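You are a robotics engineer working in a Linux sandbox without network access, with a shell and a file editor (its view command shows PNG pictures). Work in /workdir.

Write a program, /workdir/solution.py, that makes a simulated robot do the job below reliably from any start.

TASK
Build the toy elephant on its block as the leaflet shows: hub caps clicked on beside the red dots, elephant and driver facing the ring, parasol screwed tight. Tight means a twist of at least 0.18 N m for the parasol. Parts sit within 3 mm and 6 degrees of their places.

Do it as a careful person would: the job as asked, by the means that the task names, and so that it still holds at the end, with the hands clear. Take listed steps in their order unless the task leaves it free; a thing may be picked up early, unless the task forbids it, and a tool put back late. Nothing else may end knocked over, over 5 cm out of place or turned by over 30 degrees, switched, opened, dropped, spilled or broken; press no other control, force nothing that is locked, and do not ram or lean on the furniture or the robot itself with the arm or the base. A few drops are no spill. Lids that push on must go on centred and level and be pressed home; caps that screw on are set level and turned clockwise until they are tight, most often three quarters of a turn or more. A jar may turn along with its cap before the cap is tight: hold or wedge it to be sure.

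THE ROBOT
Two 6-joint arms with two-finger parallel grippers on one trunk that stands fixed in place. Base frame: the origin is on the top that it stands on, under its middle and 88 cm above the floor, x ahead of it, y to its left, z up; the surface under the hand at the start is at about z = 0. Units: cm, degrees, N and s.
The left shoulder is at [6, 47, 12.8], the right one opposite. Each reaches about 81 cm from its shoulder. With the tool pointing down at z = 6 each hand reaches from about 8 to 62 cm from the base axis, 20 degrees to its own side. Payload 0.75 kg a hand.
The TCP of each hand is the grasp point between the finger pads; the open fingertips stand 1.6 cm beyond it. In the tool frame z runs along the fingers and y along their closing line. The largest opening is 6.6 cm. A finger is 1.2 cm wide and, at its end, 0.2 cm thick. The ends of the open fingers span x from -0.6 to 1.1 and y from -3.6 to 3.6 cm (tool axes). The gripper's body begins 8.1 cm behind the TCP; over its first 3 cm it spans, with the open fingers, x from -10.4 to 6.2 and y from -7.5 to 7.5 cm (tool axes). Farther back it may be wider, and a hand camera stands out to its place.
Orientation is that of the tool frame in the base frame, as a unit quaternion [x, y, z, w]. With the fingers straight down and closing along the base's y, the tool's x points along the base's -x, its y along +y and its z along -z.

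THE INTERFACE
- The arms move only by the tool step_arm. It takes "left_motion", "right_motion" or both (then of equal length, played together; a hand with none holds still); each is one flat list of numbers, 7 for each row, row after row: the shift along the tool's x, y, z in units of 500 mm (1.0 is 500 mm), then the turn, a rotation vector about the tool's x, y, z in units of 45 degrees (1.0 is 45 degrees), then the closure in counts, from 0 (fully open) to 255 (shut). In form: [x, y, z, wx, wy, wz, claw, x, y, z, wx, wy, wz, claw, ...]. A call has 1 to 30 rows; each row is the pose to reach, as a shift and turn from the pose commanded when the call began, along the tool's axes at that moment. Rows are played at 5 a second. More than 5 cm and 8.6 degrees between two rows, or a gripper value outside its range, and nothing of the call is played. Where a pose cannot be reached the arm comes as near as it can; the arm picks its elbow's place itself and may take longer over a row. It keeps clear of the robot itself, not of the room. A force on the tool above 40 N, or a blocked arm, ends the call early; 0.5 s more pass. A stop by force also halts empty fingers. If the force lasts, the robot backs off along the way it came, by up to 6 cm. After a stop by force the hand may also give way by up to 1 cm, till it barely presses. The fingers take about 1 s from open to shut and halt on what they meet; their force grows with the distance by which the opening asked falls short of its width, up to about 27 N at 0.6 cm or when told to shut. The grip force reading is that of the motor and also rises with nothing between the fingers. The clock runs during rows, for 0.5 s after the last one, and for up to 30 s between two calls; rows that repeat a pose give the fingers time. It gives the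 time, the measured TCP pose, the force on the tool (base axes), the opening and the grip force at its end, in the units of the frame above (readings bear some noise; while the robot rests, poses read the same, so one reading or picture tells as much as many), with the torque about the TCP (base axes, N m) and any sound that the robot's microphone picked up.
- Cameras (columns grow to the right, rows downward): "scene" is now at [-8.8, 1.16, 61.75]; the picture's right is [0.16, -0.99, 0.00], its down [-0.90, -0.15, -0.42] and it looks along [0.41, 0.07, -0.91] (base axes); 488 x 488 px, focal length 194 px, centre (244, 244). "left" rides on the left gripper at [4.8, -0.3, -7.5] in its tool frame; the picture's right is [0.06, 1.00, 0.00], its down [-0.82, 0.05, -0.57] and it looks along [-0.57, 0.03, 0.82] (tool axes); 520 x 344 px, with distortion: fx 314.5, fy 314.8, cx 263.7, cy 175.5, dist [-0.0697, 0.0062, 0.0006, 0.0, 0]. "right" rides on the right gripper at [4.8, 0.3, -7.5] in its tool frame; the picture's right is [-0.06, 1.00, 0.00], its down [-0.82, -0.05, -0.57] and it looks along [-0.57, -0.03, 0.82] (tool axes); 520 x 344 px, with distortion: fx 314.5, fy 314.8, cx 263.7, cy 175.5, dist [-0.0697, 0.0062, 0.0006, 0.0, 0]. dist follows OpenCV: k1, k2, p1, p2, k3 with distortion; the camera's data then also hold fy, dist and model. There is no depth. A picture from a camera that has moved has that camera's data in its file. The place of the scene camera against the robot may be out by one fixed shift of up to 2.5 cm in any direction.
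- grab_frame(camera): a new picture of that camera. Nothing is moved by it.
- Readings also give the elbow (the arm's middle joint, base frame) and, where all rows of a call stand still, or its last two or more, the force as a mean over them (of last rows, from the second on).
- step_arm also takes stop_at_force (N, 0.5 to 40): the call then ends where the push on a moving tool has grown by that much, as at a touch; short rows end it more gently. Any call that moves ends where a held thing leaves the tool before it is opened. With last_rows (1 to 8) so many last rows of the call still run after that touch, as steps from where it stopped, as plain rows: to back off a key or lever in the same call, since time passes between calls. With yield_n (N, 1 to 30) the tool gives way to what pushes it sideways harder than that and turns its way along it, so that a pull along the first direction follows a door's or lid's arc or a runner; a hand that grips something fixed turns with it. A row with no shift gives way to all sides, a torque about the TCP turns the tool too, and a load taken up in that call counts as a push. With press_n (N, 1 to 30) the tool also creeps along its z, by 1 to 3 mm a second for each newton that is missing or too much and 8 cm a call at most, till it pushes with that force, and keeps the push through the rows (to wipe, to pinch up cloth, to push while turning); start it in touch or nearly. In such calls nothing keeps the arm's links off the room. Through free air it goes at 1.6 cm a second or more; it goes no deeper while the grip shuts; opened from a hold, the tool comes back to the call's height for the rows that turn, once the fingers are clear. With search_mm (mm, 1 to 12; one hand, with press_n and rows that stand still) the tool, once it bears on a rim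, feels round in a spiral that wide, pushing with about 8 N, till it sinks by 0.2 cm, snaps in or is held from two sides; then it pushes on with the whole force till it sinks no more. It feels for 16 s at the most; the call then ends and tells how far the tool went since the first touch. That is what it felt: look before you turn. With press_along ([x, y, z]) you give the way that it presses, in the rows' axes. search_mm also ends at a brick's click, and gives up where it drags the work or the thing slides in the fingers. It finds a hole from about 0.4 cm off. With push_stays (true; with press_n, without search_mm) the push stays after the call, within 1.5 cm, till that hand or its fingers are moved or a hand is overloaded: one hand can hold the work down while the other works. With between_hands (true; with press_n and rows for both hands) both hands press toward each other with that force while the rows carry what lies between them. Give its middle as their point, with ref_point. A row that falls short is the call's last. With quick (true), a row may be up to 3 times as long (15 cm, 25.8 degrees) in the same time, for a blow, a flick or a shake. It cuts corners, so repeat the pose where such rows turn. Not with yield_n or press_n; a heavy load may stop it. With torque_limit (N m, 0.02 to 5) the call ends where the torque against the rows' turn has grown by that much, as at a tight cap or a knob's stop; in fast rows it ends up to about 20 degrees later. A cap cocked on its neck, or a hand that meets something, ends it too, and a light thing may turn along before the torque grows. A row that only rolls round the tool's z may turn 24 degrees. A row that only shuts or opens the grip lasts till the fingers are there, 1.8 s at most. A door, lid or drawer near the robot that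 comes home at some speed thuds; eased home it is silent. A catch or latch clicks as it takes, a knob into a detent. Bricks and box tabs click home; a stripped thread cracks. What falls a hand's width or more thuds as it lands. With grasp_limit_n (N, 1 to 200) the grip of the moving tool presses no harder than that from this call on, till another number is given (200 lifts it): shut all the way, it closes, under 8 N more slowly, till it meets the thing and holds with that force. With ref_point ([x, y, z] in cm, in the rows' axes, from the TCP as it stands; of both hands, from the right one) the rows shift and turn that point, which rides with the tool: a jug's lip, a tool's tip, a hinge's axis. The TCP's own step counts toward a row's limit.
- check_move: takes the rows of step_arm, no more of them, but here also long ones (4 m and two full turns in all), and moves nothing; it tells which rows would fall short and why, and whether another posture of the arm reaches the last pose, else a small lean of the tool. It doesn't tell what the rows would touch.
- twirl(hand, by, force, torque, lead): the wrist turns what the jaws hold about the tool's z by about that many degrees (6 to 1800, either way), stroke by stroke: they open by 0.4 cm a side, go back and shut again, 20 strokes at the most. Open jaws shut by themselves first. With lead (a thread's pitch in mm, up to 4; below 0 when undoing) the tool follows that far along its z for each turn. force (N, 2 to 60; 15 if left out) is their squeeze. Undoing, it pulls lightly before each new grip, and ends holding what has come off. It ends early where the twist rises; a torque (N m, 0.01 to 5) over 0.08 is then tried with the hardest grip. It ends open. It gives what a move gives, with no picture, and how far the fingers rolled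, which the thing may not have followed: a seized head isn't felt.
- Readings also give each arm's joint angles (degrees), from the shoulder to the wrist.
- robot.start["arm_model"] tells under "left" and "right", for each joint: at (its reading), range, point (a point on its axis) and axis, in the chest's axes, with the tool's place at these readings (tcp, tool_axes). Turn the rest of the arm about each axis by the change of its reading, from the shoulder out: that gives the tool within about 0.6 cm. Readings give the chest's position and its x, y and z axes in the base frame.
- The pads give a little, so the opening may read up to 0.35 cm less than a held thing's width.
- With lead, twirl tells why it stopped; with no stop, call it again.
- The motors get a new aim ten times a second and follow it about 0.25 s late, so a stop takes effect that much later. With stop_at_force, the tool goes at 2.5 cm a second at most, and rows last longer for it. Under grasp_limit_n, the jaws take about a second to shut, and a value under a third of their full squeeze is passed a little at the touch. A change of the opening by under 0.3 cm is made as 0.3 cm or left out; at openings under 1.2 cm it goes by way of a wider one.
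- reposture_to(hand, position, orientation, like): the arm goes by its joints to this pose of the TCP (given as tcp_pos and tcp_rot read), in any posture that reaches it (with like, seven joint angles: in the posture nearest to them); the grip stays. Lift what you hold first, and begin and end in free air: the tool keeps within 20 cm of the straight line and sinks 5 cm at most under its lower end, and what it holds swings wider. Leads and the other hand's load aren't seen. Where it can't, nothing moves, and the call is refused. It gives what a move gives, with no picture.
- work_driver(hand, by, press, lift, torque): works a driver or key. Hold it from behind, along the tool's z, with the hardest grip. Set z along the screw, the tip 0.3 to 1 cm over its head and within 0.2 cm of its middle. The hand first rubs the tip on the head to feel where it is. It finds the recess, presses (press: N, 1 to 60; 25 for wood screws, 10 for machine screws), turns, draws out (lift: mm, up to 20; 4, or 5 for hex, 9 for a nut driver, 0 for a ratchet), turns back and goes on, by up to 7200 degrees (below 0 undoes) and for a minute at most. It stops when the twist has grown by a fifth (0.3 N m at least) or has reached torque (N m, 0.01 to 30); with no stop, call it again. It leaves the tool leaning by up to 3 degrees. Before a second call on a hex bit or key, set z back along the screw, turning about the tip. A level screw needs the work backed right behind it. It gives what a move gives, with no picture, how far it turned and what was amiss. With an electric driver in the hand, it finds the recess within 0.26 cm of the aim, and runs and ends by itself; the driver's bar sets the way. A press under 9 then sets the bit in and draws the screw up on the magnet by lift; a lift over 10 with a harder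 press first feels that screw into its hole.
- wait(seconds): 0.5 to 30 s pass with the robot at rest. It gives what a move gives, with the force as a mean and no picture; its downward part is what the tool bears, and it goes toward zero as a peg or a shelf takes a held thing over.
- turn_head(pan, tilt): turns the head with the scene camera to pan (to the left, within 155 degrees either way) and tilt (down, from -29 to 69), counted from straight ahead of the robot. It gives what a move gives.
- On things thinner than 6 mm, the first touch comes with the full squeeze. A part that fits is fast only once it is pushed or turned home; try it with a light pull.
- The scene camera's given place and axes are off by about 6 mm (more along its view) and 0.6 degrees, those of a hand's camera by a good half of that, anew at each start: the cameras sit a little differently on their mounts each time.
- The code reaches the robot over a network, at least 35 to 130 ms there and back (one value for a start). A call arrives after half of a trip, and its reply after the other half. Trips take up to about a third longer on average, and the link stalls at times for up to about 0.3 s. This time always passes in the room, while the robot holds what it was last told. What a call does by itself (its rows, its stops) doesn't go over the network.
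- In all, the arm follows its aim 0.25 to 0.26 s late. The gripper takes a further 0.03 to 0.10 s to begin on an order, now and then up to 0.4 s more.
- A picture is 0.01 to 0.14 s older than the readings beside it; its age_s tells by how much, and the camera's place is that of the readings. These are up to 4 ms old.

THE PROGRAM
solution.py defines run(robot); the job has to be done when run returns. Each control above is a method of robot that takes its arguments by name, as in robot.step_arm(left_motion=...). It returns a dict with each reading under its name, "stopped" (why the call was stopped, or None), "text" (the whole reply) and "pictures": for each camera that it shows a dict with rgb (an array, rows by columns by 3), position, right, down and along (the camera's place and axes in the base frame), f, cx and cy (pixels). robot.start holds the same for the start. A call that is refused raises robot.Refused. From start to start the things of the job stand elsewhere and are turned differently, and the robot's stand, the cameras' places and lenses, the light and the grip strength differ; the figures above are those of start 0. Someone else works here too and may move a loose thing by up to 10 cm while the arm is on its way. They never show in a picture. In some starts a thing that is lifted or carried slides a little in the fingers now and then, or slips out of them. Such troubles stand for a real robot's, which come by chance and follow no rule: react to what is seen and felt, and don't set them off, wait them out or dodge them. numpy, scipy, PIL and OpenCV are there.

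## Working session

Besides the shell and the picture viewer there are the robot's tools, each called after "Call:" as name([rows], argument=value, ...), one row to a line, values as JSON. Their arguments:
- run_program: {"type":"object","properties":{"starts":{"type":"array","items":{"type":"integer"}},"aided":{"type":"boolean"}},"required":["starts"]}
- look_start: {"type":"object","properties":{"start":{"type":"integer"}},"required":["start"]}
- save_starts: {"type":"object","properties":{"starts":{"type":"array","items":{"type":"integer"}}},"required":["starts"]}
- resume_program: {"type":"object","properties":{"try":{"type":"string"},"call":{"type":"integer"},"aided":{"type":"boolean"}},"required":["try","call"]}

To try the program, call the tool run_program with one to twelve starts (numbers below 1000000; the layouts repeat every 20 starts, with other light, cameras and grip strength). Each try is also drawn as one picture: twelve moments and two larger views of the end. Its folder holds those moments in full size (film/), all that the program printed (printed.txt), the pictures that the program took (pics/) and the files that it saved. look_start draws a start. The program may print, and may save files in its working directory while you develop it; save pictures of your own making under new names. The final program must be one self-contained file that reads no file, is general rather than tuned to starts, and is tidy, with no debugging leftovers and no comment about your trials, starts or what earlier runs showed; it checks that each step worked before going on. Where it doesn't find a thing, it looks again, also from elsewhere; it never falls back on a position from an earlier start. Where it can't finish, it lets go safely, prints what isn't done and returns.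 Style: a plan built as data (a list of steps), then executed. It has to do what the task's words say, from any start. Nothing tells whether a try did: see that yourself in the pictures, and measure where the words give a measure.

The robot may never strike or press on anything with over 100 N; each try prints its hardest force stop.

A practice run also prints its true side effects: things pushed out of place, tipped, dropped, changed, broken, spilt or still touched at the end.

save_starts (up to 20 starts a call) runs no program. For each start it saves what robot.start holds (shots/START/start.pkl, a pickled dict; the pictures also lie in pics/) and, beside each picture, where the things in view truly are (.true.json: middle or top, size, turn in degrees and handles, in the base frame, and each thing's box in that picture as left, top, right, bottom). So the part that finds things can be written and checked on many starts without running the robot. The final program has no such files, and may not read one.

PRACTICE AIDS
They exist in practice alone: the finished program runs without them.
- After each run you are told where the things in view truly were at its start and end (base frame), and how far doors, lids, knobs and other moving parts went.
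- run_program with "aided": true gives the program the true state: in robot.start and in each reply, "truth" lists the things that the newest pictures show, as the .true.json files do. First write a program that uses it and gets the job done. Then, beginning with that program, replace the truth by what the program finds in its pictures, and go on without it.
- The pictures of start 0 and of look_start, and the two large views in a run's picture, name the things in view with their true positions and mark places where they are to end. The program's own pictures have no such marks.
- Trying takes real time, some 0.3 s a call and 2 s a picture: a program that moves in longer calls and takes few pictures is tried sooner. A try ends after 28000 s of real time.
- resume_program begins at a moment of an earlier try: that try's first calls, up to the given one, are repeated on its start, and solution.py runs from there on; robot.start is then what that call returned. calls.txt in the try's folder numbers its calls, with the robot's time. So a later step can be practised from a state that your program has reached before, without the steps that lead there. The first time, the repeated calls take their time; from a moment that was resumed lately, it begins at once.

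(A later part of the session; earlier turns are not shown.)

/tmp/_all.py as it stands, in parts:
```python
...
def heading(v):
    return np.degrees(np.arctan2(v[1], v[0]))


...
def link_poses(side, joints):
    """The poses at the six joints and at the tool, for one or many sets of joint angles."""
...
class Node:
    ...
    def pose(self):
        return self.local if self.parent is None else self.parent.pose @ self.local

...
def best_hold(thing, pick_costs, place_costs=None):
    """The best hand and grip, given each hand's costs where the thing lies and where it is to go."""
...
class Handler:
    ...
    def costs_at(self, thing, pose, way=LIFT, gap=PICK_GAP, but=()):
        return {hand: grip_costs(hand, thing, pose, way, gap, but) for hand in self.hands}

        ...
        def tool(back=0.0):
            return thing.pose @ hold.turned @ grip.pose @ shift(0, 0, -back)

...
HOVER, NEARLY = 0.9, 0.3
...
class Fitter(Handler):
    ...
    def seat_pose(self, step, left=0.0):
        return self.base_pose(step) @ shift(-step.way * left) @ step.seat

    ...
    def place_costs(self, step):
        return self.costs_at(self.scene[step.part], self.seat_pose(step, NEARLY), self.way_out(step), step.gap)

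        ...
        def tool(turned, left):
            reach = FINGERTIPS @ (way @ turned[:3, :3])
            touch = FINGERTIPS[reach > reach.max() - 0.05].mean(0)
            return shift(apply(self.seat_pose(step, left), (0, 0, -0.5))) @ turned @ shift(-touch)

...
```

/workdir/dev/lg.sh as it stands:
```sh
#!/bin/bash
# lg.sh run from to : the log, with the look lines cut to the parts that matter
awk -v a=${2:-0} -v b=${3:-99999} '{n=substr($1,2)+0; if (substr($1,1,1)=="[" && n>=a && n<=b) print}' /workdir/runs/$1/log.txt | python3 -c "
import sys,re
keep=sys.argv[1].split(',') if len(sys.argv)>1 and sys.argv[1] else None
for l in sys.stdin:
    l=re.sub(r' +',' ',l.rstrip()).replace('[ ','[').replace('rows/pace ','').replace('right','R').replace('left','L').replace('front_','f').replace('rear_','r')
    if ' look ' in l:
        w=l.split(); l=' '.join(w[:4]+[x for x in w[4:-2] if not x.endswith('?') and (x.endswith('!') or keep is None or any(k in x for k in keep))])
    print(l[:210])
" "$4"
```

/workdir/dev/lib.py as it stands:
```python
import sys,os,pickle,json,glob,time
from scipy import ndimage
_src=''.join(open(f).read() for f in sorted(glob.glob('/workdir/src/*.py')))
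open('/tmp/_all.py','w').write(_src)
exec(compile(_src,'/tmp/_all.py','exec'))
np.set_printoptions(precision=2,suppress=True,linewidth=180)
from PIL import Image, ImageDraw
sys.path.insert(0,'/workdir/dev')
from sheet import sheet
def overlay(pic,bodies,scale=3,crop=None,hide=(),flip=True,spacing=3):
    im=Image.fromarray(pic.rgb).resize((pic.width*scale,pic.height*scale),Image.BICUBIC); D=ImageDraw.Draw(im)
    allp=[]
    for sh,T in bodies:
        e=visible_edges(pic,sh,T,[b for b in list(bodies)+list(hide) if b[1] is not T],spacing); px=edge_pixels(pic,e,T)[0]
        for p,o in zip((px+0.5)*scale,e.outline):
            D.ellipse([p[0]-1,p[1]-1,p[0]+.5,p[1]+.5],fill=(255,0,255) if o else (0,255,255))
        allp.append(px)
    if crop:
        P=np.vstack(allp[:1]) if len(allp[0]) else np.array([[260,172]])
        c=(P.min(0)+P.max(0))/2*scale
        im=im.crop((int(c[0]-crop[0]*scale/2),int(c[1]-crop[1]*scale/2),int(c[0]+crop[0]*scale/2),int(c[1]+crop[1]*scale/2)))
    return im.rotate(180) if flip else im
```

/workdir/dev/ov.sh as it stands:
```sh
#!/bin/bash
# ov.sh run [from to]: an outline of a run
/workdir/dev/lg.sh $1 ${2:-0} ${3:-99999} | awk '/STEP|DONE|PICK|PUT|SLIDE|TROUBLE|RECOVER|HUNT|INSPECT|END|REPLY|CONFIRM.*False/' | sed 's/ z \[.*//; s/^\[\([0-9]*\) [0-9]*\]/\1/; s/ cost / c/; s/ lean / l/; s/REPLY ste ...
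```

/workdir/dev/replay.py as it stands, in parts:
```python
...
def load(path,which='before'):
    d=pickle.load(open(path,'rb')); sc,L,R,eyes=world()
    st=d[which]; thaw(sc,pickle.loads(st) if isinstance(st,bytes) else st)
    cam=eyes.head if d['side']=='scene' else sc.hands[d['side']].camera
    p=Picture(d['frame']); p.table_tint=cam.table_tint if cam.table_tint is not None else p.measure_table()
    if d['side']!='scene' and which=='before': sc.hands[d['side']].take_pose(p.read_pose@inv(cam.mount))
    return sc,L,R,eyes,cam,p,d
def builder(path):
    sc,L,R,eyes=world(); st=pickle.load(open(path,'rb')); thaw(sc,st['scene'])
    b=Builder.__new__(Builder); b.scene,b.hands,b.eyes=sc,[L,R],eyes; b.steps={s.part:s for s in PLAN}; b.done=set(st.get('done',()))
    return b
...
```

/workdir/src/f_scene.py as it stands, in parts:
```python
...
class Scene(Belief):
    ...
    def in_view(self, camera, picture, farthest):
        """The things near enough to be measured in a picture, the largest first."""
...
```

View /tmp/a.png

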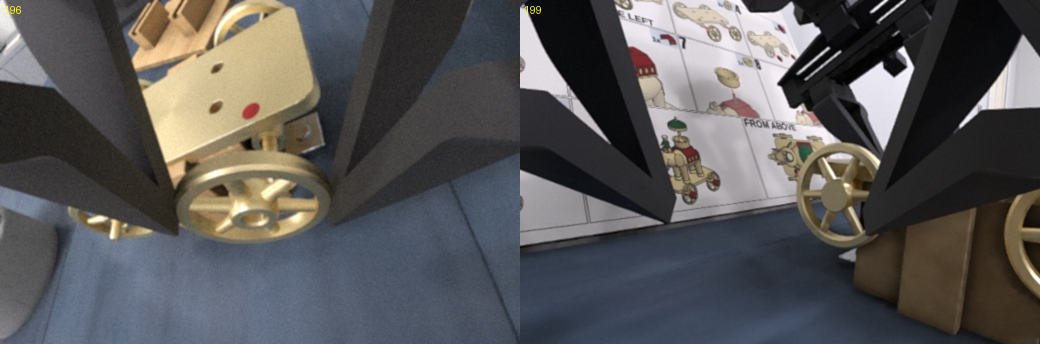

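```bash
cd /workdir; python3 dev/show.py 031_start40 199 - 2; cat > /tmp/t.py <<'E'
exec(open('/workdir/dev/replay.py').read())
sc,L,R,eyes,cam,p,d=load('/workdir/runs/031_start40/looks/199.pkl','after')
np.set_printoptions(precision=2,suppress=True)
print(L.joints,L.tool.pose, sc['rear axle'].pose, sc['cart'].pose)
print([t.name for t in sc.in_view(cam,p,42)])
sc,L,R,eyes,cam,p,d=load('/workdir/runs/031_start40/looks/409.pkl','after')
print(L.joints,L.tool.pose, link_poses('left',L.joints)[4][:3,3])
E
python3 /tmp/t.py; sed -n '/def in_view/,/^$/p' src/f_scene.py
```

```text
[ -66.84    3.2   141.12  134.68   17.67 -145.71] [[-0.42  0.76  0.5  25.83]
 [ 0.48  0.65 -0.58 12.43]
 [-0.77 -0.01 -0.64  5.27]
 [ 0.    0.    0.    1.  ]] [[-0.34  0.94  0.01 26.74]
 [-0.01  0.01 -1.    6.68]
 [-0.94 -0.34  0.    4.24]
 [ 0.    0.    0.    1.  ]] [[ 1.   -0.01 -0.   22.36]
 [ 0.01  1.    0.    2.9 ]
 [ 0.   -0.    1.    5.64]
 [ 0.    0.    0.    1.  ]]
['leaflet', 'cart', 'block', 'rear axle', 'elephant', 'rear wheel', 'parasol', 'driver']
[ -40.72   -9.59  141.43   16.54   73.98 -154.32] [[ 0.26 -0.95 -0.15 20.69]
 [-0.83 -0.3   0.47 41.48]
 [-0.5  -0.   -0.87  6.01]
 [ 0.    0.    0.    1.  ]] [23.6  31.85 23.36]
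    def in_view(self, camera, picture, farthest):
        """The things near enough to be measured in a picture, the largest first."""
        sizes = {}
        for thing in self.things.values():
            middle = apply(inv(camera.pose), thing.middle)
            size = thing.shape.radius / norm(middle) * picture.focal[0]
            if thing.found and 2 < middle[2] < farthest and picture.inside(picture.project(middle), -size / 3):
                sizes[thing] = size
        return sorted(sizes, key=sizes.get, reverse=True)
```

View /tmp/a.png

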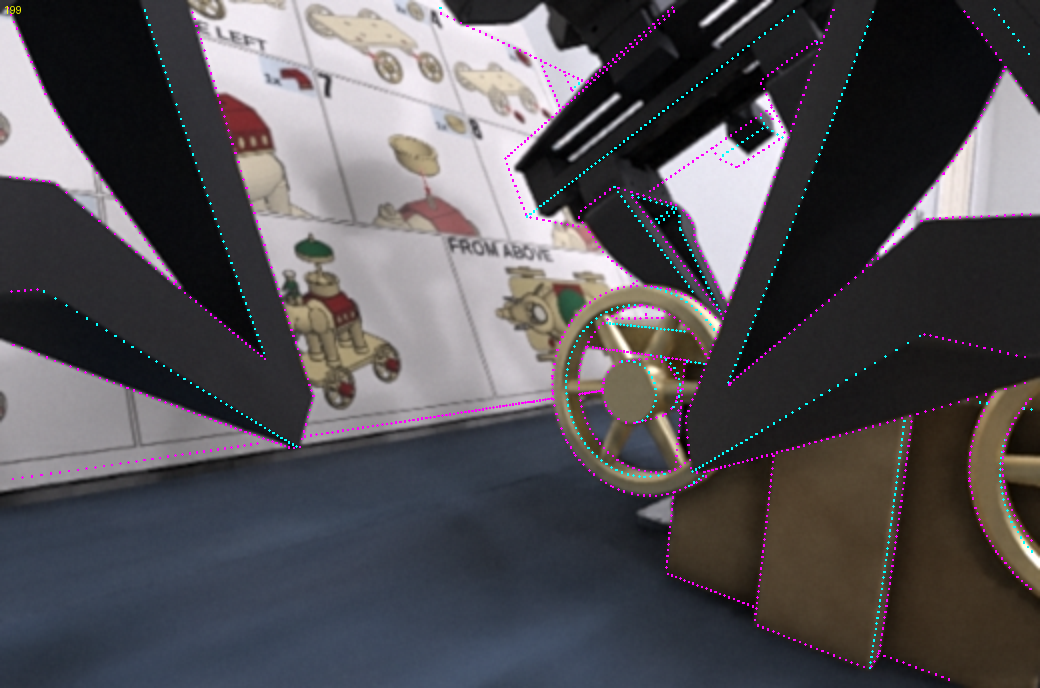

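```bash
cd /workdir; dev/ov.sh 031_start57; grep -h REPLY runs/031_start{57,49,50,46,45}/log.txt | grep -v snap | cut -c1-250
```

```text
8 CONFIRM seat False; 18 CONFIRM parasol False; 18 HUNT parasol; 22 CONFIRM parasol False; 29 HUNT seat; 
34 STEP front axle; 34 PICK front axle L c4.3 l-110; 64 DONE front axle [0.27 0.07 0.71]; 
67 STEP rear axle; 67 PICK rear axle L c2.2 l-100; 96 DONE rear axle [0.13 0.03 0.85]; 
99 STEP front wheel; 99 PICK front wheel R c3.3 l70; 139 DONE front wheel [0.06 0.08 0.76]; 
143 STEP rear wheel; 143 PICK rear wheel R c2.3 l90; 159  stopped in row 8 (L hand): the force on the tool passed its limit at 40 N (the readin; 161 TROUBLE the L hand met something; 163 PUT rear wheel [9. 3. 2.38] [1. 0. 0.]; 
175 STEP rear wheel; 175 PICK rear wheel R c2.7 l80; 199  stopped in row 6 (L hand): the force on the tool passed its limit at 41 N (the readin; 201 TROUBLE the rear axle does not go home; 203 PUT rear wheel [9. 3. 2.38] [1. 0. 0.]; 
213 STEP rear wheel; 213 PICK rear wheel R c2.8 l80; 222  stopped in row 7 (R hand): the held thing L the tool; the commanded pose is now the m; 224 TROUBLE the rear wheel has L the fingers; 226 HUNT rear wheel; 
231 STEP rear wheel; 231 PICK rear wheel R c4.0 l80; 243  stopped in row 10 (R hand): the held thing L the tool; the commanded pose is now the ; 245 TROUBLE the rear wheel has L the fingers; 247 HUNT rear wheel; 
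251 STEP rear wheel; 251 PICK rear wheel L c6.7 l40; 258  None {'L hand out of reach, approached as far as the arm can': "row 5 (row 5: the arm; 260 TROUBLE the L hand met something; 262 END ['rear wheel', 'front cap', 'rear cap', 'elephant', 'saddle', 'seat', 'driver', 'p; 
[159 313] REPLY step_arm stopped in row 8 (left hand): the force on the tool passed its limit at 40 N (the readings are from after the stop); the commanded pose is now the measured one {'stopped in row 8 (left hand)': 'the force on the tool passed it
[199 400] REPLY step_arm stopped in row 6 (left hand): the force on the tool passed its limit at 41 N (the readings are from after the stop); the commanded pose is now the measured one {'stopped in row 6 (left hand)': 'the force on the tool passed it
[222 450] REPLY step_arm stopped in row 7 (right hand): the held thing left the tool; the commanded pose is now the measured one {'stopped in row 7 (right hand)': 'the held thing left the tool; the commanded pose is now the measured one'}
[243 497] REPLY step_arm stopped in row 10 (right hand): the held thing left the tool; the commanded pose is now the measured one {'stopped in row 10 (right hand)': 'the held thing left the tool; the commanded pose is now the measured one'}
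[258 528] REPLY step_arm None {'left hand out of reach, approached as far as the arm can': "row 5 (row 5: the arm would meet the robot's body; short by 0.4 cm and 0.0 degrees)"}
[269 538] REPLY step_arm stopped in row 7 (left hand): the force on the tool passed its limit at 40 N (the readings are from after the stop); the commanded pose is now the measured one {'stopped in row 7 (left hand)': 'the force on the tool passed it
[274 551] REPLY step_arm None {'heard': 'pop'}
[343 706] REPLY step_arm stopped in row 6 (left hand): the force on the tool passed its limit at 40 N (the readings are from after the stop); the commanded pose is now the measured one {'stopped in row 6 (left hand)': 'the force on the tool passed it
[383 793] REPLY step_arm stopped in row 8 (left hand): the force on the tool passed its limit at 40 N (the readings are from after the stop); the commanded pose is now the measured one {'stopped in row 8 (left hand)': 'the force on the tool passed it
[423 879] REPLY step_arm stopped in row 7 (left hand): the force on the tool passed its limit at 47 N (the readings are from after the stop); the commanded pose is now the measured one {'stopped in row 7 (left hand)': 'the force on the tool passed it
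[266 524] REPLY step_arm stopped in row 4 (right hand): the held thing left the tool; the commanded pose is now the measured one {'stopped in row 4 (right hand)': 'the held thing left the tool; the commanded pose is now the measured one'}
[435 796] REPLY step_arm stopped in row 9 (right hand): the held thing left the tool; the commanded pose is now the measured one {'stopped in row 9 (right hand)': 'the held thing left the tool; the commanded pose is now the measured one'}
[238 452] REPLY step_arm stopped in row 5 (right hand): the force on the tool passed its limit at 40 N (the readings are from after the stop); the commanded pose is now the measured one {'stopped in row 5 (right hand)': 'the force on the tool passed 
```

```bash
cd /workdir; dev/ov.sh 031_start49; dev/ov.sh 031_start50
```

```text
16 STEP front axle; 16 PICK front axle L c6.0 l-110; 47 DONE front axle [0.05 0.04 0.35]; 
49 STEP rear axle; 49 TROUBLE no hand finds a way to move the elephant; 
52 STEP rear axle; 52 TROUBLE no hand finds a way to move the elephant; 
56 STEP rear axle; 56 TROUBLE no hand finds a way to move the elephant; 
60 STEP rear axle; 60 TROUBLE no hand finds a way to move the elephant; 
64 STEP rear axle; 64 PICK elephant L c0.0 l0; 75 PUT elephant [30. 18.65 0.5 ] [0. 0. 1.]; 84 PICK rear axle L c1.6 l-110; 113 DONE rear axle [-0.01 0.05 0.33]; 
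115 STEP front wheel; 115 PICK front wheel R c3.1 l70; 153 DONE front wheel [-0.05 0.1 0.5 ]; 
157 STEP rear wheel; 157 PICK rear wheel R c1.7 l80; 195 DONE rear wheel [-0. 0.17 1.3 ]; 
198 STEP front cap; 198 PICK front cap R c4.4 l70; 239  None {'heard': 'snap'}; 249 DONE front cap [0.12 0.05 0.56]; 
253 STEP rear cap; 253 PICK rear cap R c6.3 l80; 269  stopped in row 7 (L hand): the force on the tool passed its limit at 40 N (the readin; 271 TROUBLE the L hand met something; 274  None {'heard': 'pop'}; 274 PUT rear cap [36.77 0. 0.8 ] [1. 0. 0.]; 
285 STEP rear cap; 285 PICK rear cap R c2.0 l60; 306 TROUBLE the L hand does not get to its goal; 307 PUT rear cap [5.34 -8.62 0.8 ] [1. 0. 0.]; 322 INSPECT front axle True [-0. 0.07 0.38]; 322 INSPECT rear axle True [0.03 0.06 0.49]; 324 INSPECT front wheel True [-0.03 0.07 0.23]; 326 INSPECT rear wheel True [0.07 0.1 1.22]; 328 INSPECT front cap True [0.05 0.03 0.39]; 
328 STEP rear cap; 328 PICK rear cap R c2.8 l50; 343  stopped in row 6 (L hand): the force on the tool passed its limit at 40 N (the readin; 345 TROUBLE the L hand met something; 346 PUT rear cap [5.34 -8.62 0.8 ] [1. 0. 0.]; 362 INSPECT front axle True [-0. 0.07 0.38]; 362 INSPECT rear axle True [0.03 0.06 0.49]; 364 INSPECT front wheel True [-0.03 0.07 0.22]; 366 INSPECT rear wheel True [0.07 0.1 1.21]; 368 INSPECT front cap True [0.05 0.03 0.4 ]; 
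368 STEP rear cap; 368 PICK rear cap R c2.8 l50; 383  stopped in row 8 (L hand): the force on the tool passed its limit at 40 N (the readin; 385 TROUBLE the L hand met something; 386 PUT rear cap [5.34 -8.62 0.8 ] [1. 0. 0.]; 402 INSPECT front axle True [-0. 0.07 0.38]; 402 INSPECT rear axle True [0.03 0.06 0.48]; 404 INSPECT front wheel True [-0.03 0.07 0.22]; 406 INSPECT rear wheel True [0.08 0.1 1.21]; 408 INSPECT front cap True [0.05 0.03 0.41]; 
408 STEP rear cap; 408 PICK rear cap R c2.7 l50; 423  stopped in row 7 (L hand): the force on the tool passed its limit at 47 N (the readin; 425 TROUBLE the L hand met something; 426 PUT rear cap [5.34 -8.62 0.8 ] [1. 0. 0.]; 438 END ['rear cap', 'elephant', 'saddle', 'seat', 'driver', 'parasol'] cpu 65; 

19 STEP front axle; 19 PICK front axle L c1.8 l-100; 50 DONE front axle [0.1 0.06 1.34]; 
53 STEP rear axle; 53 PICK elephant L c0.8 l-20; 63 PUT elephant [15.65 3. 0.5 ] [0. 0. 1.]; 71 PICK rear axle L c1.4 l-120; 99 DONE rear axle [0. 0.05 0.63]; 
102 STEP front wheel; 102 PICK front wheel R c1.4 l80; 142 DONE front wheel [-0.08 0.17 0.93]; 
145 STEP rear wheel; 145 PICK parasol R c2.9 l-70; 160 PUT parasol [2.6 -16.96 2.4 ] [1. 0. 0.]; 169 PICK rear wheel R c1.2 l70; 207 DONE rear wheel [0.04 0.1 0.82]; 
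211 STEP front cap; 211 PICK front cap R c2.5 l70; 262 TROUBLE the front cap does not click on; 265 PUT front cap [11.62 -5.34 0.8 ] [1. 0. 0.]; 266  stopped in row 4 (R hand): the held thing L the tool; the commanded pose is now the m; 268 TROUBLE the R hand was stopped on its way; 270 HUNT front cap; 275 CONFIRM front cap False; 280 CONFIRM front cap False; 285 CONFIRM front cap False; 292 CONFIRM front cap False; 298 CONFIRM front cap False; 305 CONFIRM front cap False; 309 CONFIRM front cap False; 316 CONFIRM front cap False; 322 CONFIRM front cap False; 326 CONFIRM front cap False; 
334 STEP front cap; 334 PICK front cap R c5.1 l0; 345 TROUBLE the fingers missed the front cap; 352 CONFIRM front cap False; 352 HUNT front cap; 357 CONFIRM front cap False; 362 CONFIRM front cap False; 367 CONFIRM front cap False; 373 CONFIRM front cap False; 379 CONFIRM front cap False; 387 CONFIRM front cap False; 393 CONFIRM front cap False; 400 CONFIRM front cap False; 405 CONFIRM front cap False; 412 CONFIRM front cap False; 416 CONFIRM front cap False; 423 CONFIRM front cap False; 431 CONFIRM front cap False; 438 CONFIRM front cap False; 439 TROUBLE the front cap is nowhere to be seen; 440 HUNT front cap; 444 CONFIRM front cap False; 453 CONFIRM front cap False; 459 CONFIRM front cap False; 465 CONFIRM front cap False; 470 CONFIRM front cap False; 476 CONFIRM front cap False; 485 CONFIRM front cap False; 491 CONFIRM front cap False; 497 CONFIRM front cap False; 504 CONFIRM front cap False; 509 CONFIRM front cap False; 515 CONFIRM front cap False; 517 TROUBLE the front cap is nowhere to be seen; 519 END ['front cap', 'rear cap', 'elephant', 'saddle', 'seat', 'driver', 'parasol'] cpu 1; 
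```

```bash
cd /workdir; cat > /tmp/t.py <<'E'
exec(open('/workdir/dev/replay.py').read())
np.set_printoptions(precision=2,suppress=True)
import glob
for k in (2,3,6):
    b=builder(f'/workdir/runs/031_start49/states/{k}.pkl'); sc=b.scene
    el=sc['elephant']; print(k, el.pose[:3,3], heading(el.pose[:,0]), el.confirmed)
    print(' pick', best_hold(el,b.costs_at(el,el.pose)).cost, 'place', best_hold(el,b.place_costs(b.steps['elephant'])).cost)
    st=b.steps['elephant']; pose=b.seat_pose(st,NEARLY)
    for t in sc.things.values():
        if t.found: print('   ',t.name,t.pose[:3,3],end='')
    print()
E
python3 /tmp/t.py; dev/lg.sh 031_start49 47 64 eleph | cut -c1-150; ls runs/031_start49/states | head -30
```

```text
2 [30.84  8.65  0.52] 70.17442156237563 True
 pick 0.0 place 0.0
    leaflet [48.63 -6.96 -0.  ]    block [22.2  -6.91  5.64]    rest [13.57 13.93 -0.01]    rack [ 19.67 -20.61  -0.01]    elephant [30.84  8.65  0.52]    saddle [36.   24.42  3.2 ]    holder [ 31.2  -31.97  -0.01]    parasol [ 30.84 -27.69   2.48]    seat [20.66 32.79  0.  ]    driver [ 35.44 -15.76  -0.  ]    cart [22.22 -6.92  5.64]    front axle [17.8  -3.19  4.23]    front wheel [ 22.98 -17.57   2.96]    front cap [ 23.06 -23.16   2.97]    rear axle [17.08 17.84  2.97]    rear wheel [ 16.15 -17.66   2.94]    rear cap [ 16.22 -23.11   2.98]
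3 [30.85  8.61  0.52] 70.12246853999477 True
 pick 0.0 place 0.0
    leaflet [48.63 -6.98 -0.  ]    block [22.2  -6.93  5.64]    rest [13.56 13.92 -0.01]    rack [ 19.67 -20.63  -0.01]    elephant [30.85  8.61  0.52]    saddle [36.02 24.39  3.2 ]    holder [ 31.2  -31.99  -0.01]    parasol [ 30.84 -27.71   2.48]    seat [20.67 32.77  0.  ]    driver [ 35.45 -15.78  -0.  ]    cart [22.22 -6.94  5.64]    front axle [17.79 -3.2   4.24]    front wheel [ 22.98 -17.59   2.96]    front cap [ 23.06 -23.16   2.97]    rear axle [17.07 17.85  2.96]    rear wheel [ 16.15 -17.68   2.94]    rear cap [ 16.22 -23.13   2.98]
6 [29.88 18.66  0.56] -89.5853139631029 True
 pick 0.0 place 0.0
    leaflet [48.58 -7.06 -0.  ]    block [22.18 -6.99  5.64]    rest [13.57 13.84 -0.03]    rack [ 19.63 -20.68  -0.01]    elephant [29.88 18.66  0.56]    saddle [36.07 24.28  3.2 ]    holder [ 31.19 -32.03  -0.01]    parasol [ 30.79 -27.67   2.39]    seat [20.61 32.67  0.01]    driver [ 35.37 -15.82  -0.01]    cart [22.2  -6.98  5.66]    front axle [17.8  -3.26  4.21]    front wheel [ 22.95 -17.64   2.97]    front cap [ 23.   -23.19   2.98]    rear axle [26.62 -3.3   4.24]    rear wheel [ 16.12 -17.73   2.94]    rear cap [ 16.19 -23.18   2.99]
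[47 104] look L
[47 104] tip L 0.05 aside [0.06 0. -0.04] rot [0.05 0.09 0.34]
[47 104] DONE front axle [0.05 0.04 0.35]
[47 104] STATE 1
[48 110] move L 1.0 err [0.18 -0.13 0.04] at [27.5 46.9 30.3] F [6.7 0.1 7.4] op 6.48
[49 110] headfit rest 0.73/170
[49 110] headfit rack 0.74/184
[49 110] headfit elephant 0.70/123
[49 110] headfit saddle 0.71/58
[49 110] headfit holder 0.74/44
[49 110] headfit parasol 0.63/46
[49 110] headfit seat 0.70/51
[49 110] headfit driver 0.71/22
[49 110] STEP rear axle
[49 110] TROUBLE no hand finds a way to move the elephant
[49 110] STATE 2
[50 110] headfit rest 0.73/170
[50 110] headfit rack 0.74/184
[50 110] headfit elephant 0.70/123
[50 110] headfit saddle 0.73/58
[50 110] headfit holder 0.74/44
[50 110] headfit parasol 0.64/46
[50 110] headfit seat 0.68/51
[50 110] headfit driver 0.70/22
[51 118] move L 1.0 err [0.05 -0.09 0.11] at [20.67 22.36 16.82] F [0.4 -1.6 1.4] op 6.48
[52 118] look L elephant:0.62/206
[52 118] CONFIRM rest True
[52 118] STEP rear axle
[52 118] TROUBLE no hand finds a way to move the elephant
[52 118] STATE 3
[53 127] move L 1.0 err [0.02 -0.07 -0.04] at [27.35 46.96 30.24] F [3. -0.1 1.4] op 6.48
[54 127] headfit rest 0.73/170
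[54 127] headfit rack 0.74/184
[54 127] headfit elephant 0.70/123
[54 127] headfit saddle 0.73/58
[54 127] headfit holder 0.74/44
[54 127] headfit parasol 0.63/46
[54 127] headfit seat 0.71/51
[54 127] headfit driver 0.71/22
[55 134] move L 1.0 err [0.07 -0.04 0.05] at [20.67 22.41 16.74] F [1.7 -3.7 2.4] op 6.48
[56 134] look L elephant:0.63/197
[56 134] CONFIRM rest True
[56 134] STEP rear axle
[56 134] TROUBLE no hand finds a way to move the elephant
[56 134] STATE 4
[57 142] move L 1.0 err [0.01 -0.07 -0.04] at [27.34 46.96 30.26] F [1.3 0.1 -0.4] op 6.48
[58 142] headfit rest 0.73/170
[58 142] headfit rack 0.74/183
[58 142] headfit elephant 0.71/122
[58 142] headfit saddle 0.72/57
[58 142] headfit holder 0.74/44
[58 142] headfit parasol 0.64/46
[58 142] headfit seat 0.69/51
[58 142] headfit driver 0.67/22
[59 149] move L 1.0 err [-0.05 0. 0.1 ] at [20.55 22.45 16.79] F [0.4 -2.5 1.5] op 6.48
[60 149] look L elephant:0.60/191
[60 149] CONFIRM rest True
[60 149] STEP rear axle
[60 149] TROUBLE no hand finds a way to move the elephant
[60 149] STATE 5
[61 157] move L 1.0 err [0.04 -0.09 -0.02] at [27.37 46.94 30.3 ] F [2.7 -0.8 0.3] op 6.48
[62 157] headfit rest 0.73/170
[62 157] headfit rack 0.74/183
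[62 157] headfit elephant 0.70/122
[62 157] headfit saddle 0.73/57
[62 157] headfit holder 0.74/44
[62 157] headfit parasol 0.64/46
[62 157] headfit seat 0.68/51
[62 157] headfit driver 0.70/22
[63 164] move L 1.0 err [-0.06 0.01 0.04] at [20.53 22.45 16.72] F [0.1 -3. 1.7] op 6.48
[64 164] look L elephant:0.64/188
[64 164] CONFIRM rest True
[64 164] STEP rear axle
[64 164] PICK elephant L cost 0.0 lean 0 z [0. -0. -1.]
0.pkl
1.pkl
10.pkl
11.pkl
12.pkl
13.pkl
14.pkl
2.pkl
3.pkl
4.pkl
5.pkl
6.pkl
7.pkl
8.pkl
9.pkl
```

```bash
cd /workdir; dev/lg.sh 031_start57 143 262 rwheel,raxle | grep -v headfit | grep -v " tip " | cut -c1-140
```

```text
[143 280] STEP rear wheel
[143 280] PICK rear wheel R cost 2.3 lean 90 z [-0.17 0.04 -0.98]
[144 287] move R 1.0 err [0.07 -0.15 0.02] at [13.97 -16.71 8.03] F [-0.1 -4. -4. ] op 6.59
[145 287] look R rwheel:0.60/231
[146 290] move R 0.3 err [0.04 -0.03 -0.05] at [13.63 -16.53 6.16] F [-3.3 -6.4 -3.4] op 6.59
[147 290] look R rwheel:0.59/274
[148 291] grip R 5.96 -> 6.01 0.1
[149 294] move R 0.2 err [0.07 0.02 0.03] at [13.3 -16.39 4.08] F [3.1 7.5 -0.8] op 6.01
[150 294] look R rwheel:0.58/356
[151 296] move R 0.2 err [-0.03 0.02 0.1 ] at [13.2 -16.38 4.15] F [0.2 0.3 -2.1] op 6.01
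[152 297] grip R 0.00 -> 4.68 25.7
[153 300] move R 0.25 err [-0.02 0.02 -0.06] at [13.27 -16.39 8.09] F [-0.1 -2.1 -2.3] op 4.68
[154 300] look R rwheel:0.64/419
[155 304] move R 0.75 err [0.19 0.06 -0.21] at [28.17 -13.43 6.49] F [7. 5.5 -1.6] op 4.68
[156 304] look R raxle:0.61/112 rwheel:0.61/417
[157 311] move L 1.0 err [-0.17 0. -0.06] at [26.08 2.37 5.13] F [-2.2 4. -1.7] op 6.59
[158 311] look L raxle:0.68/270
[159 313] REPLY step_arm stopped in row 8 (L hand): the force on the tool passed its limit at 40 N (the readings are from after the stop); t
[161 314] move L 0.3 err [-0.16 0.69 0.12] at [26.14 0.21 5.32] F [-0.7 2.2 0.4] op 6.54
[161 314] TROUBLE the L hand met something
[161 314] STATE 4
[162 317] move L 0.25 err [-0.11 -0.05 -0.04] at [24.02 2.45 7.88] F [0.8 -3. -2.1] op 6.59
[163 323] move L 1.0 err [-0.02 -0.07 0.04] at [27.86 47.22 30.32] F [2.3 -2. 1.1] op 6.59
[163 323] PUT rear wheel [9. 3. 2.38] [1. 0. 0.]
[164 329] move R 0.75 err [0.03 -0.13 -0.28] at [9.79 2.89 6.01] F [-1.6 -5.3 -3.4] op 4.68
[165 329] look R rwheel:0.63/418
[166 332] move R 0.3 err [-0.04 -0.08 -0.33] at [9.73 2.98 3.57] F [1.7 3.7 -2.8] op 4.68
[167 334] move R 0.3 err [0.02 0.03 0.12] at [9.78 3.09 4.01] F [3.9 12.3 -1.1] op 4.68
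[168 336] move R 0.1 err [0.03 0.03 0.22] at [9.79 3.09 3.37] F [4.1 5.9 9.1] op 4.68
[170 338] grip R 5.08 -> 5.07 0.1
[171 341] move R 0.25 err [0.07 -0.01 0.06] at [12.44 3.04 6.51] F [2. 2.3 -0.6] op 5.07
[172 341] look R rwheel:0.58/279
[173 343] grip R 6.60 -> 6.57 0.0
[174 349] move R 1.0 err [-0.02 -0.04 -0.02] at [27.78 -47.8 30.3 ] F [4.4 -0.3 2.9] op 6.57
[175 349] STEP rear wheel
[175 349] PICK rear wheel R cost 2.7 lean 80 z [-0.5 0.19 -0.85]
[176 357] move R 1.0 err [-0.02 0.09 0.21] at [11.46 2.2 6.91] F [0.7 1.6 -1.1] op 6.57
[177 357] look R rwheel:0.67/321
[178 360] move R 0.3 err [-0.06 -0.16 -0.02] at [10.54 2.3 5.16] F [-1.8 -5.4 -2.3] op 6.57
[179 360] look R rwheel:0.67/377
[180 361] grip R 5.56 -> 5.57 0.0
[181 364] move R 0.2 err [-0.01 -0.07 -0.23] at [9.47 2.79 3.11] F [-1.5 -5.3 -3.6] op 5.57
[182 366] move R 0.2 err [0.01 0.03 0.12] at [9.49 2.9 3.45] F [2.4 7.5 -1.1] op 5.57
[183 366] look R rwheel:0.66/469
[184 368] move R 0.2 err [-0.07 -0.05 0.01] at [9.41 2.81 3.34] F [-0.7 -2.5 -3.2] op 5.57
[185 370] grip R 0.00 -> 4.68 24.6
[186 373] move R 0.25 err [0.03 -0. 0.04] at [9.45 2.83 7.41] F [1.8 5.7 -0.3] op 4.68
[187 373] look R rwheel:0.65/471
[188 378] move R 0.75 err [0.01 0.08 -0.05] at [27.89 -13.74 6.58] F [3.4 3.4 -1.8] op 4.68
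[189 378] look R raxle:0.64/100 rwheel:0.59/470
[190 384] move L 1.0 err [-0. -0.03 0.04] at [26.37 2.14 5.45] F [-0.3 -4.7 -0.6] op 6.59
[191 384] look L raxle:0.66/262
[192 387] move L 0.3 err [0.22 0.68 -0.46] at [26.65 0.07 4.95] F [-1.7 6.1 -0.4] op 6.47
[193 389] move L 0.3 err [0.23 0.63 -0.4 ] at [26.66 0.02 5.01] F [-2.9 14.9 0.1] op 6.43
[194 391] move L 0.3 err [0.18 0.65 -0.41] at [26.61 0.04 5. ] F [-4.3 19.4 0.7] op 6.38
[195 393] move L 0.3 err [0.2 0.61 -0.37] at [26.63 -0. 5.04] F [-3.8 16.9 3.4] op 6.37
[196 393] look L raxle:0.67/345 rwheel:0.77/37
[197 396] grip L 0.00 -> 0.0 19.5
[198 398] move L 0.12 err [-0.4 -0.08 0.51] at [26.03 -2.06 5.93] F [-11.7 31.7 9.9] op 0.00
[199 400] REPLY step_arm stopped in row 6 (L hand): the force on the tool passed its limit at 41 N (the readings are from after the stop); t
[201 401] move L 0.12 err [-0.41 -0.08 0.56] at [26.03 -2.06 5.98] F [-2.8 11.3 -2.3] op 0.00
[201 401] TROUBLE the rear axle does not go home
[201 401] STATE 5
[202 404] move L 0.25 err [-0.24 -0.36 0.16] at [24.09 -0.45 9.19] F [-1. 5.4 -2.9] op 0.00
[203 410] move L 1.0 err [0.26 -0.09 0.25] at [28.17 47.18 30.54] F [4.3 -1.3 6.1] op 0.00
[203 410] PUT rear wheel [9. 3. 2.38] [1. 0. 0.]
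[204 416] move R 0.75 err [0.12 -0.04 -0.09] at [9.7 2.71 6.25] F [2.3 6.6 -1.1] op 4.68
[205 416] look R rwheel:0.66/468
[206 418] move R 0.3 err [-0.05 -0.1 -0.12] at [9.51 2.68 3.84] F [-1.3 -2.9 -3.7] op 4.68
[207 420] move R 0.1 err [-0. 0.16 0.62] at [9.56 2.95 3.81] F [-3.1 -14.6 7.2] op 4.68
[209 423] grip R 6.60 -> 6.57 0.0
[210 426] move R 0.25 err [-0.02 -0.02 0.07] at [11.55 2.17 7.26] F [0.3 -0.4 -1. ] op 6.57
[211 426] look R rwheel:0.68/309
[212 432] move R 1.0 err [0.05 0.19 -0.07] at [27.85 -47.57 30.23] F [2.2 0.4 -1.5] op 6.57
[213 432] STEP rear wheel
[213 432] PICK rear wheel R cost 2.8 lean 80 z [-0.49 0.19 -0.85]
[214 440] move R 1.0 err [-0.03 -0. 0.15] at [11.28 2.22 6.87] F [0.3 1.9 -1.9] op 6.57
[215 440] look R rwheel:0.69/321
[216 443] move R 0.3 err [-0.02 -0.08 -0. ] at [10.39 2.5 5.21] F [-1.7 -6.1 -2.9] op 6.57
[217 443] look R rwheel:0.66/376
[218 444] grip R 5.56 -> 5.57 0.0
[219 447] move R 0.2 err [0.01 -0.09 0.04] at [9.34 2.9 3.39] F [0.6 1.7 -1.3] op 5.57
[220 447] look R rwheel:0.68/470
[221 448] grip R 0.00 -> 4.68 24.7
[222 450] REPLY step_arm stopped in row 7 (R hand): the held thing L the tool; the commanded pose is now the measured one {'stopped in row 7
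[224 452] move R 0.25 err [0.01 0.02 -1. ] at [9.38 2.95 6.38] F [-0.1 2.5 -1.6] op 0.00
[224 452] TROUBLE the rear wheel has L the fingers
[224 452] STATE 6
[225 458] move R 1.0 err [0.05 0.14 -0.11] at [27.83 -47.62 30.2 ] F [4.6 0.4 2. ] op 0.00
[226 458] HUNT rear wheel
[227 458] search scene rear wheel True [7.32 3.27 2.38] up [1. -0. -0.01] share 0.74
[229 466] move L 1.0 err [0.02 -0.11 0. ] at [14.87 7.58 10.61] F [-0.9 2.6 -2. ] op 0.00
[230 469] grip L 6.60 -> 6.57 0.0
[231 469] look L rwheel:0.60/175
[231 469] CONFIRM rear wheel True
[231 469] STEP rear wheel
[231 469] PICK rear wheel R cost 4.0 lean 80 z [-0.49 0.16 -0.85]
[233 478] move L 1.0 err [0.24 0.1 0.21] at [28.15 47.37 30.52] F [5. 0. 2.8] op 6.57
[234 485] move R 1.0 err [0.14 -0.01 0. ] at [10.21 2.35 6.69] F [-1.7 -5.2 -3. ] op 0.00
[235 486] grip R 6.60 -> 6.59 0.1
[236 486] look R rwheel:0.67/315
[237 489] move R 0.3 err [-0. 0.04 -0.16] at [9.24 2.61 4.93] F [-1.5 -1. -2.8] op 6.59
[238 489] look R rwheel:0.67/387
[239 490] grip R 5.56 -> 5.6 0.1
[240 493] move R 0.2 err [0. -0.02 -0.01] at [8.16 2.93 3.26] F [1.1 1.9 -1.7] op 5.60
[241 493] look R rwheel:0.66/477
[242 494] grip R 0.00 -> 4.68 25.3
[243 497] REPLY step_arm stopped in row 10 (R hand): the held thing L the tool; the commanded pose is now the measured one {'stopped in row 
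[245 499] move R 0.25 err [0.04 0.03 0.22] at [8.2 2.96 7.48] F [0.7 4.8 -0.8] op 0.00
[245 499] TROUBLE the rear wheel has L the fingers
[245 499] STATE 7
[246 505] move R 1.0 err [-0.05 0.08 -0. ] at [27.73 -47.68 30.3 ] F [0.1 1. -3.7] op 0.00
[247 505] HUNT rear wheel
[248 505] search scene rear wheel True [3.52 4.55 2.38] up [1. -0. -0.] share 0.79
[250 513] move L 1.0 err [-0.03 0.07 -0.09] at [12.33 9.82 8.49] F [-1.8 3.5 -3.8] op 6.57
[251 513] look L rwheel:0.68/218
[251 513] CONFIRM rear wheel True
[251 513] STEP rear wheel
[251 513] PICK rear wheel L cost 6.7 lean 40 z [-0.51 -0.64 -0.58]
[252 520] move L 1.0 err [-0.06 -0.07 -0.01] at [6.11 7.81 5.49] F [-3.5 1.3 -0.7] op 6.57
[253 520] look L rwheel:0.69/390
[254 523] move L 0.3 err [0.03 -0.25 0.18] at [5.31 6.52 4.64] F [0.4 -2.5 0.1] op 6.57
[255 525] move L 0.3 err [0.01 -0.08 0.1 ] at [5.3 6.69 4.56] F [2.3 -2.4 -3.4] op 6.57
[256 525] look L rwheel:0.67/430
[257 526] grip L 6.60 -> 6.57 0.1
[258 528] REPLY step_arm None {'L hand out of reach, approached as far as the arm can': "row 5 (row 5: the arm would meet the robot's body; 
[260 529] move L 0.2 err [0.55 0.53 0.66] at [4.74 5.9 3.85] F [0.4 4.2 -0.9] op 6.57
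[260 529] TROUBLE the L hand met something
[260 529] STATE 8
[261 532] move L 0.25 err [-0.1 0.09 -0.07] at [6.68 8.55 6.09] F [-0.5 0.1 -1.1] op 6.57
[262 538] move L 1.0 err [-0.05 0.03 0.1 ] at [27.87 47.32 30.42] F [2.4 -0.8 0.4] op 6.57
[262 538] END ['rear wheel', 'front cap', 'rear cap', 'elephant', 'saddle', 'seat', 'driver', 'parasol'] cpu 52
```

```bash
cd /workdir; dev/lg.sh 031_start50 211 276 fcap,faxle | grep -v headfit | cut -c1-130 | awk '!/ look [LR]$/' | tail -n +14
```

```text
[223 456] move R 0.75 err [-0.02 -0.16 -0.24] at [32.89 -8.71 6.49] F [-1.6 -2.5 -1.2] op 1.52
[224 456] look R faxle:0.77/68 fcap:0.63/123
[224 456] tip L 2.06 aside [-0.11 0. 1.16] rot [-0.36 0.26 0.07]
[225 462] move L 1.0 err [0.15 0.05 0.16] at [33.5 7.97 5.37] F [2. 0.2 -0.4] op 6.60
[226 462] look L faxle:0.61/276
[226 462] tip L 1.90 aside [-0.03 0. 1.26] rot [-0.46 0.16 0.04]
[227 465] move L 0.3 err [0.01 -0.01 -0.12] at [33.44 4.96 5.07] F [-1.3 0.1 -1.4] op 6.60
[228 465] look L faxle:0.60/352
[228 465] tip L 1.90 aside [0.02 0. 1.3 ] rot [-0.43 0.15 0.22]
[229 468] grip L 0.00 -> 0.0 14.8
[230 470] move L 0.12 err [0.1 0.35 -0.37] at [33.55 4.16 4.83] F [-8.1 16.5 3.1] op 0.00
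[231 472] move L 0.12 err [0.35 0.34 -0.22] at [33.79 4.15 4.98] F [1.7 10.2 -6.4] op 0.00
[232 472] look R faxle:0.77/69 fcap:0.67/120
[232 472] tip L 1.94 aside [0.03 0.01 1.35] rot [-0.21 0.03 0.3 ]
[233 474] move R 0.3 err [0.07 0.04 -0.04] at [32.98 -8.33 5.23] F [1. 3.8 -1.3] op 1.52
[234 474] look R faxle:0.74/92 fcap:0.63/122
[234 474] tip L 1.62 aside [0.06 0. -0.02] rot [0.05 -0.17 -0.24]
[235 476] move R 0.15 err [-0.06 -0.1 -0.11] at [32.86 -7.97 5.16] F [-2.5 -1.6 -1.2] op 1.52
[236 478] move R 0.15 err [0.07 0.06 0.1 ] at [32.99 -7.81 5.36] F [-1. 0.4 -1.2] op 1.52
[237 480] move R 0.15 err [0.04 -0.02 0.04] at [32.96 -7.9 5.29] F [0.4 2.3 -3. ] op 1.52
[238 480] look R faxle:0.73/80 fcap:0.65/124
[238 480] tip L 1.15 aside [0.03 0. 0.07] rot [0.09 -0.08 0.01]
[239 483] move R 0.12 err [0.22 -0.52 -0.06] at [33.14 -7.5 5.18] F [-6.3 -18.1 4.6] op 1.52
[240 483] look R faxle:0.75/77 fcap:0.53/123
[240 483] tip L 0.70 aside [0.07 0. -0.06] rot [0.2 -0.02 -1.79]
[241 485] move R 0.12 err [0.13 -0.21 -0.09] at [33.11 -7.21 5.22] F [-5.2 -8.9 -0.8] op 1.52
[242 485] look R faxle:0.73/77 fcap:0.55/123
[242 485] tip L 0.37 aside [0.01 0. 0. ] rot [0.54 0.18 -0.61]
[243 487] move R 0.12 err [0.07 -0.4 -0.02] at [33.14 -6.99 5.24] F [-10.9 -20.5 5.6] op 1.52
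[244 487] look R faxle:0.76/77 fcap:0.56/122
[244 487] tip L 0.21 aside [0.03 0. 0.01] rot [0.12 0.15 -0.78]
[245 489] move L 0.12 err [0.52 0.42 -0.1 ] at [33.92 4.12 5.14] F [-3.8 24.6 3.2] op 0.00
[246 491] move R 0.12 err [0.03 -0.1 -0.08] at [33.14 -6.97 5.18] F [0.4 0. -2.1] op 1.52
[247 491] look R faxle:0.76/75 fcap:0.62/125
[247 491] tip L 0.17 aside [0.02 0. 0. ] rot [0.56 0.14 -0.25]
[248 493] move L 0.12 err [0.43 0.42 -0.14] at [33.83 4.12 5.1 ] F [-3. 22.4 -3.9] op 0.00
[249 495] move R 0.12 err [0.01 -0.09 0. ] at [33.13 -6.95 5.25] F [-5. -25.2 3.5] op 1.52
[250 495] look R faxle:0.74/78 fcap:0.64/117
[250 495] tip L 0.18 aside [0.01 0. 0.02] rot [1.01 0.53 -0.01]
[251 497] move L 0.12 err [0.55 0.39 -0.06] at [33.94 4.12 5.17] F [2.5 23.9 -1.7] op 0.00
[252 499] move R 0.12 err [0.02 0.02 0.01] at [33.12 -6.76 5.26] F [-5.9 -27. 4.7] op 1.52
[253 499] look R faxle:0.74/72 fcap:0.64/129
[253 499] tip L 0.07 aside [-0. -0. 0.] rot [0.53 0.04 0.44]
[254 501] move L 0.12 err [0.45 0.36 -0.05] at [33.88 4.09 5.2 ] F [2.1 28.2 5.4] op 0.00
[255 502] move R 0.12 err [-0. -0.04 -0.08] at [33.09 -6.62 5.21] F [-8.3 -35.1 4.1] op 1.52
[256 502] look R faxle:0.73/76 fcap:0.62/129
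[256 502] tip L 0.01 aside [0.02 0. -0.06] rot [0.42 0.5 -0.09]
[257 505] move L 0.12 err [0.57 0.38 -0.05] at [34. 4.1 5.18] F [0. 32.8 4. ] op 0.00
[258 506] move R 0.12 err [0.02 -0.11 -0.1 ] at [33.09 -6.59 5.21] F [-6.8 -36.4 7.4] op 1.52
[259 506] look R faxle:0.74/76 fcap:0.60/132
[259 506] tip L 0.04 aside [0.02 0. -0.05] rot [0.2 0.64 -0.28]
[260 508] move L 0.12 err [0.51 0.37 -0.04] at [33.95 4.08 5.2 ] F [1.3 33.9 5.7] op 0.00
[261 510] move R 0.12 err [0.01 -0.12 -0.11] at [33.09 -6.58 5.2 ] F [-2. -26.9 3.5] op 1.52
[262 510] look R faxle:0.73/77 fcap:0.64/132
[262 510] tip L 0.07 aside [0.02 0. -0.04] rot [0.24 0.37 -0.32]
[262 510] TROUBLE the front cap does not click on
[262 510] STATE 5
[263 513] move R 0.2 err [-0.32 0.86 0.31] at [32.82 -7.44 5.55] F [4. 13.6 -1.7] op 1.49
[264 516] move L 0.25 err [-0.03 0.08 -0.14] at [33.76 7.2 7.59] F [-0.6 0. -2.4] op 0.00
[265 522] move L 1.0 err [-0.07 -0.12 -0.02] at [27.08 47.4 30.12] F [2.1 -0.2 0.5] op 0.00
[265 522] PUT front cap [11.62 -5.34 0.8 ] [1. 0. 0.]
[266 524] REPLY step_arm stopped in row 4 (R hand): the held thing L the tool; the commanded pose is now the measured one {'stoppe
[268 526] move R 0.75 err [21.29 -2.08 3.99] at [32.64 -7.85 8.81] F [-0.4 2. -0.7] op 0.00
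[268 526] TROUBLE the R hand was stopped on its way
[268 526] STATE 6
[269 531] move R 1.0 err [-0.19 -0.05 0.01] at [28.39 -46.42 30.27] F [2.3 -0.7 1.2] op 0.00
[270 531] HUNT front cap
[271 531] search scene front cap True [36.34 -7.37 0.8 ] up [1. 0. 0.] share 0.00
[272 537] move R 1.0 err [-0.03 -0.23 0.07] at [34.06 -14.01 10.01] F [-4.5 -5.3 -3.6] op 0.00
[273 540] grip R 6.60 -> 6.6 0.1
[274 540] look R faxle:0.61/82
[274 540] tip L 0.75 aside [2.43 0.13 -3.49] rot [0.03 -0.47 -3.1 ]
[274 540] search R front cap True [47.37 0.7 0.81] up [1. 0. -0.02] share 0.67
[275 540] look R faxle:0.64/79
[275 540] CONFIRM front cap False
[276 544] move R 1.0 err [0.06 -0.02 -0.03] at [32.7 -15.73 20.86] F [3.5 3.5 2. ] op 6.60
```

```bash
cd /workdir; dev/lg.sh 031_start50 326 352 fcap | grep -v headfit | cut -c1-130 | awk '!/ look [LR]$/' | grep -v " tip "; dev/lg.sh 031_start50 428 440 fcap | cut -c1-130; python3 dev/show.py 031_start50 333,343 front_cap 1
```

```text
[326 670] look R fcap:0.19/67!
[326 670] search R front cap False
[326 670] CONFIRM front cap False
[328 678] move R 1.0 err [-0.13 -0.06 -0.03] at [28.46 -46.4 30.24] F [0.3 -1.2 -1.3] op 6.60
[329 683] move L 1.0 err [-0.04 -0.02 0.08] at [25.91 26.12 20.38] F [0. -0.9 -1.1] op 6.54
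[330 683] search L front cap True [33.4 -2.07 0.8 ] up [1. 0. 0.] share 0.42
[331 689] move L 1.0 err [-0.01 -0.07 0.01] at [27.14 47.46 30.14] F [2. -1. 1.] op 6.54
[332 694] move R 1.0 err [-0.07 0.02 0.02] at [27.21 -5. 9.96] F [-0.7 -1.2 -2.4] op 6.60
[333 694] look R fcap:0.38/51!
[333 694] search R front cap True [36.57 -6.59 0.84] up [1. -0.01 0.01] share 0.49
[334 694] look R fcap:0.50/57
[334 694] CONFIRM front cap True
[334 694] STEP front cap
[334 694] PICK front cap R cost 5.1 lean 0 z [0.1 0.63 -0.77]
[335 707] move R 1.0 err [0.08 -0.03 0.07] at [35.99 -10.29 4.84] F [2.9 0.8 -1.9] op 6.60
[336 707] look R fcap:0.12/70!
[337 710] move R 0.3 err [-0.01 0.03 -0.02] at [36.13 -9.04 3.34] F [0.3 1.4 -1.3] op 6.60
[338 710] look R fcap:0.03/89!
[339 712] grip R 4.13 -> 4.09 0.1
[340 714] move R 0.2 err [-0.05 -0.06 -0.04] at [36.31 -7.75 1.62] F [0.1 0.2 -2.2] op 4.12
[341 714] look R fcap:0.03/106!
[342 717] move R 0.2 err [-0.03 -0.17 -0.11] at [36.33 -7.86 1.55] F [-2.9 -2.8 -1.4] op 4.09
[343 719] move R 0.2 err [0.01 -0.11 -0.07] at [36.37 -7.8 1.58] F [-3.5 -4.4 -1.4] op 4.12
[344 721] move R 0.2 err [0.03 -0.11 -0.05] at [36.39 -7.79 1.61] F [-2.4 -5.3 -1.3] op 4.12
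[345 723] grip R 0.00 -> 0.0 12.1
[345 723] TROUBLE the fingers missed the front cap
[345 723] STATE 7
[346 726] move R 0.25 err [0.05 0.07 -0. ] at [35.83 -10.05 4.69] F [2.6 0.1 -1.7] op 0.00
[347 732] move R 1.0 err [-0.08 0.07 -0.03] at [28.54 -46.25 30.24] F [0.4 1.3 -0.9] op 0.00
[349 736] move R 1.0 err [0.1 0.18 0.05] at [34.42 -12.82 10.05] F [3.6 4.1 -0.7] op 0.00
[350 739] grip R 6.60 -> 6.6 0.0
[351 739] look R fcap:0.05/53!
[351 739] search R front cap True [32.61 -1.18 0.81] up [1. -0. -0.03] share 0.64
[352 739] look R fcap:0.62/29
[352 739] CONFIRM front cap False
[352 739] HUNT front cap
[428 937] move R 1.0 err [-0.07 0.03 -0.08] at [38. -42.74 20.82] F [-3.9 -0.1 -4. ] op 6.60
[429 937] look R
[429 937] search R front cap True [76.27 -51.66 0.8 ] up [1. 0. 0.] share 0.28
[430 942] move R 1.0 err [0.03 -0. 0.02] at [66.39 -51.13 6.41] F [7. -0.5 1. ] op 6.60
[431 942] look R fcap:0.09/86!
[431 942] search R front cap False
[431 942] CONFIRM front cap False
[432 948] move R 1.0 err [-0.03 0. 0.12] at [28.6 -46.34 30.41] F [2.2 0. -0.9] op 6.60
[433 952] move L 1.0 err [-0.01 -0.19 -0.08] at [24.13 44.42 20.23] F [2. -1.9 -0.9] op 6.54
[434 952] look L
[434 952] search L front cap False
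[435 955] move L 1.0 err [-0.04 0.11 0. ] at [38.16 42.37 20.29] F [-8.7 1.8 -6.6] op 6.54
[436 955] look L
[436 955] search L front cap True [75.79 50.73 0.8 ] up [1. 0. 0.] share 0.00
[437 960] move L 1.0 err [-0.1 0.28 -0.11] at [66.49 50.27 6.12] F [5.6 0.8 0. ] op 6.54
[438 960] look L fcap:0.02/81!
[438 960] search L front cap False
[438 960] CONFIRM front cap False
[439 966] move L 1.0 err [0.02 0.02 0.01] at [27.14 47.59 30.13] F [0.2 -0.8 -2.5] op 6.54
[439 966] TROUBLE the front cap is nowhere to be seen
[439 966] STATE 8
[440 966] headfit rest 0.74/162
[440 966] headfit rack 0.75/201
[440 966] headfit elephant 0.69/142
[440 966] headfit saddle 0.77/59
[440 966] headfit holder 0.83/41
[440 966] headfit parasol 0.64/60
[440 966] headfit seat 0.78/55
[440 966] headfit driver 0.70/19
[440 966] HUNT front capTraceback (most recent call last):
  File "/workdir/dev/show.py", line 8, in <module>
    sc,L,R,eyes,cam,p,d=load(f'/workdir/runs/{run}/looks/{c}.pkl','after')
                        ~~~~^^^^^^^^^^^^^^^^^^^^^^^^^^^^^^^^^^^^^^^^^^^^^^
  File "<string>", line 12, in load
FileNotFoundError: [Errno 2] No such file or directory: '/workdir/runs/031_start50/looks/343.pkl'
```

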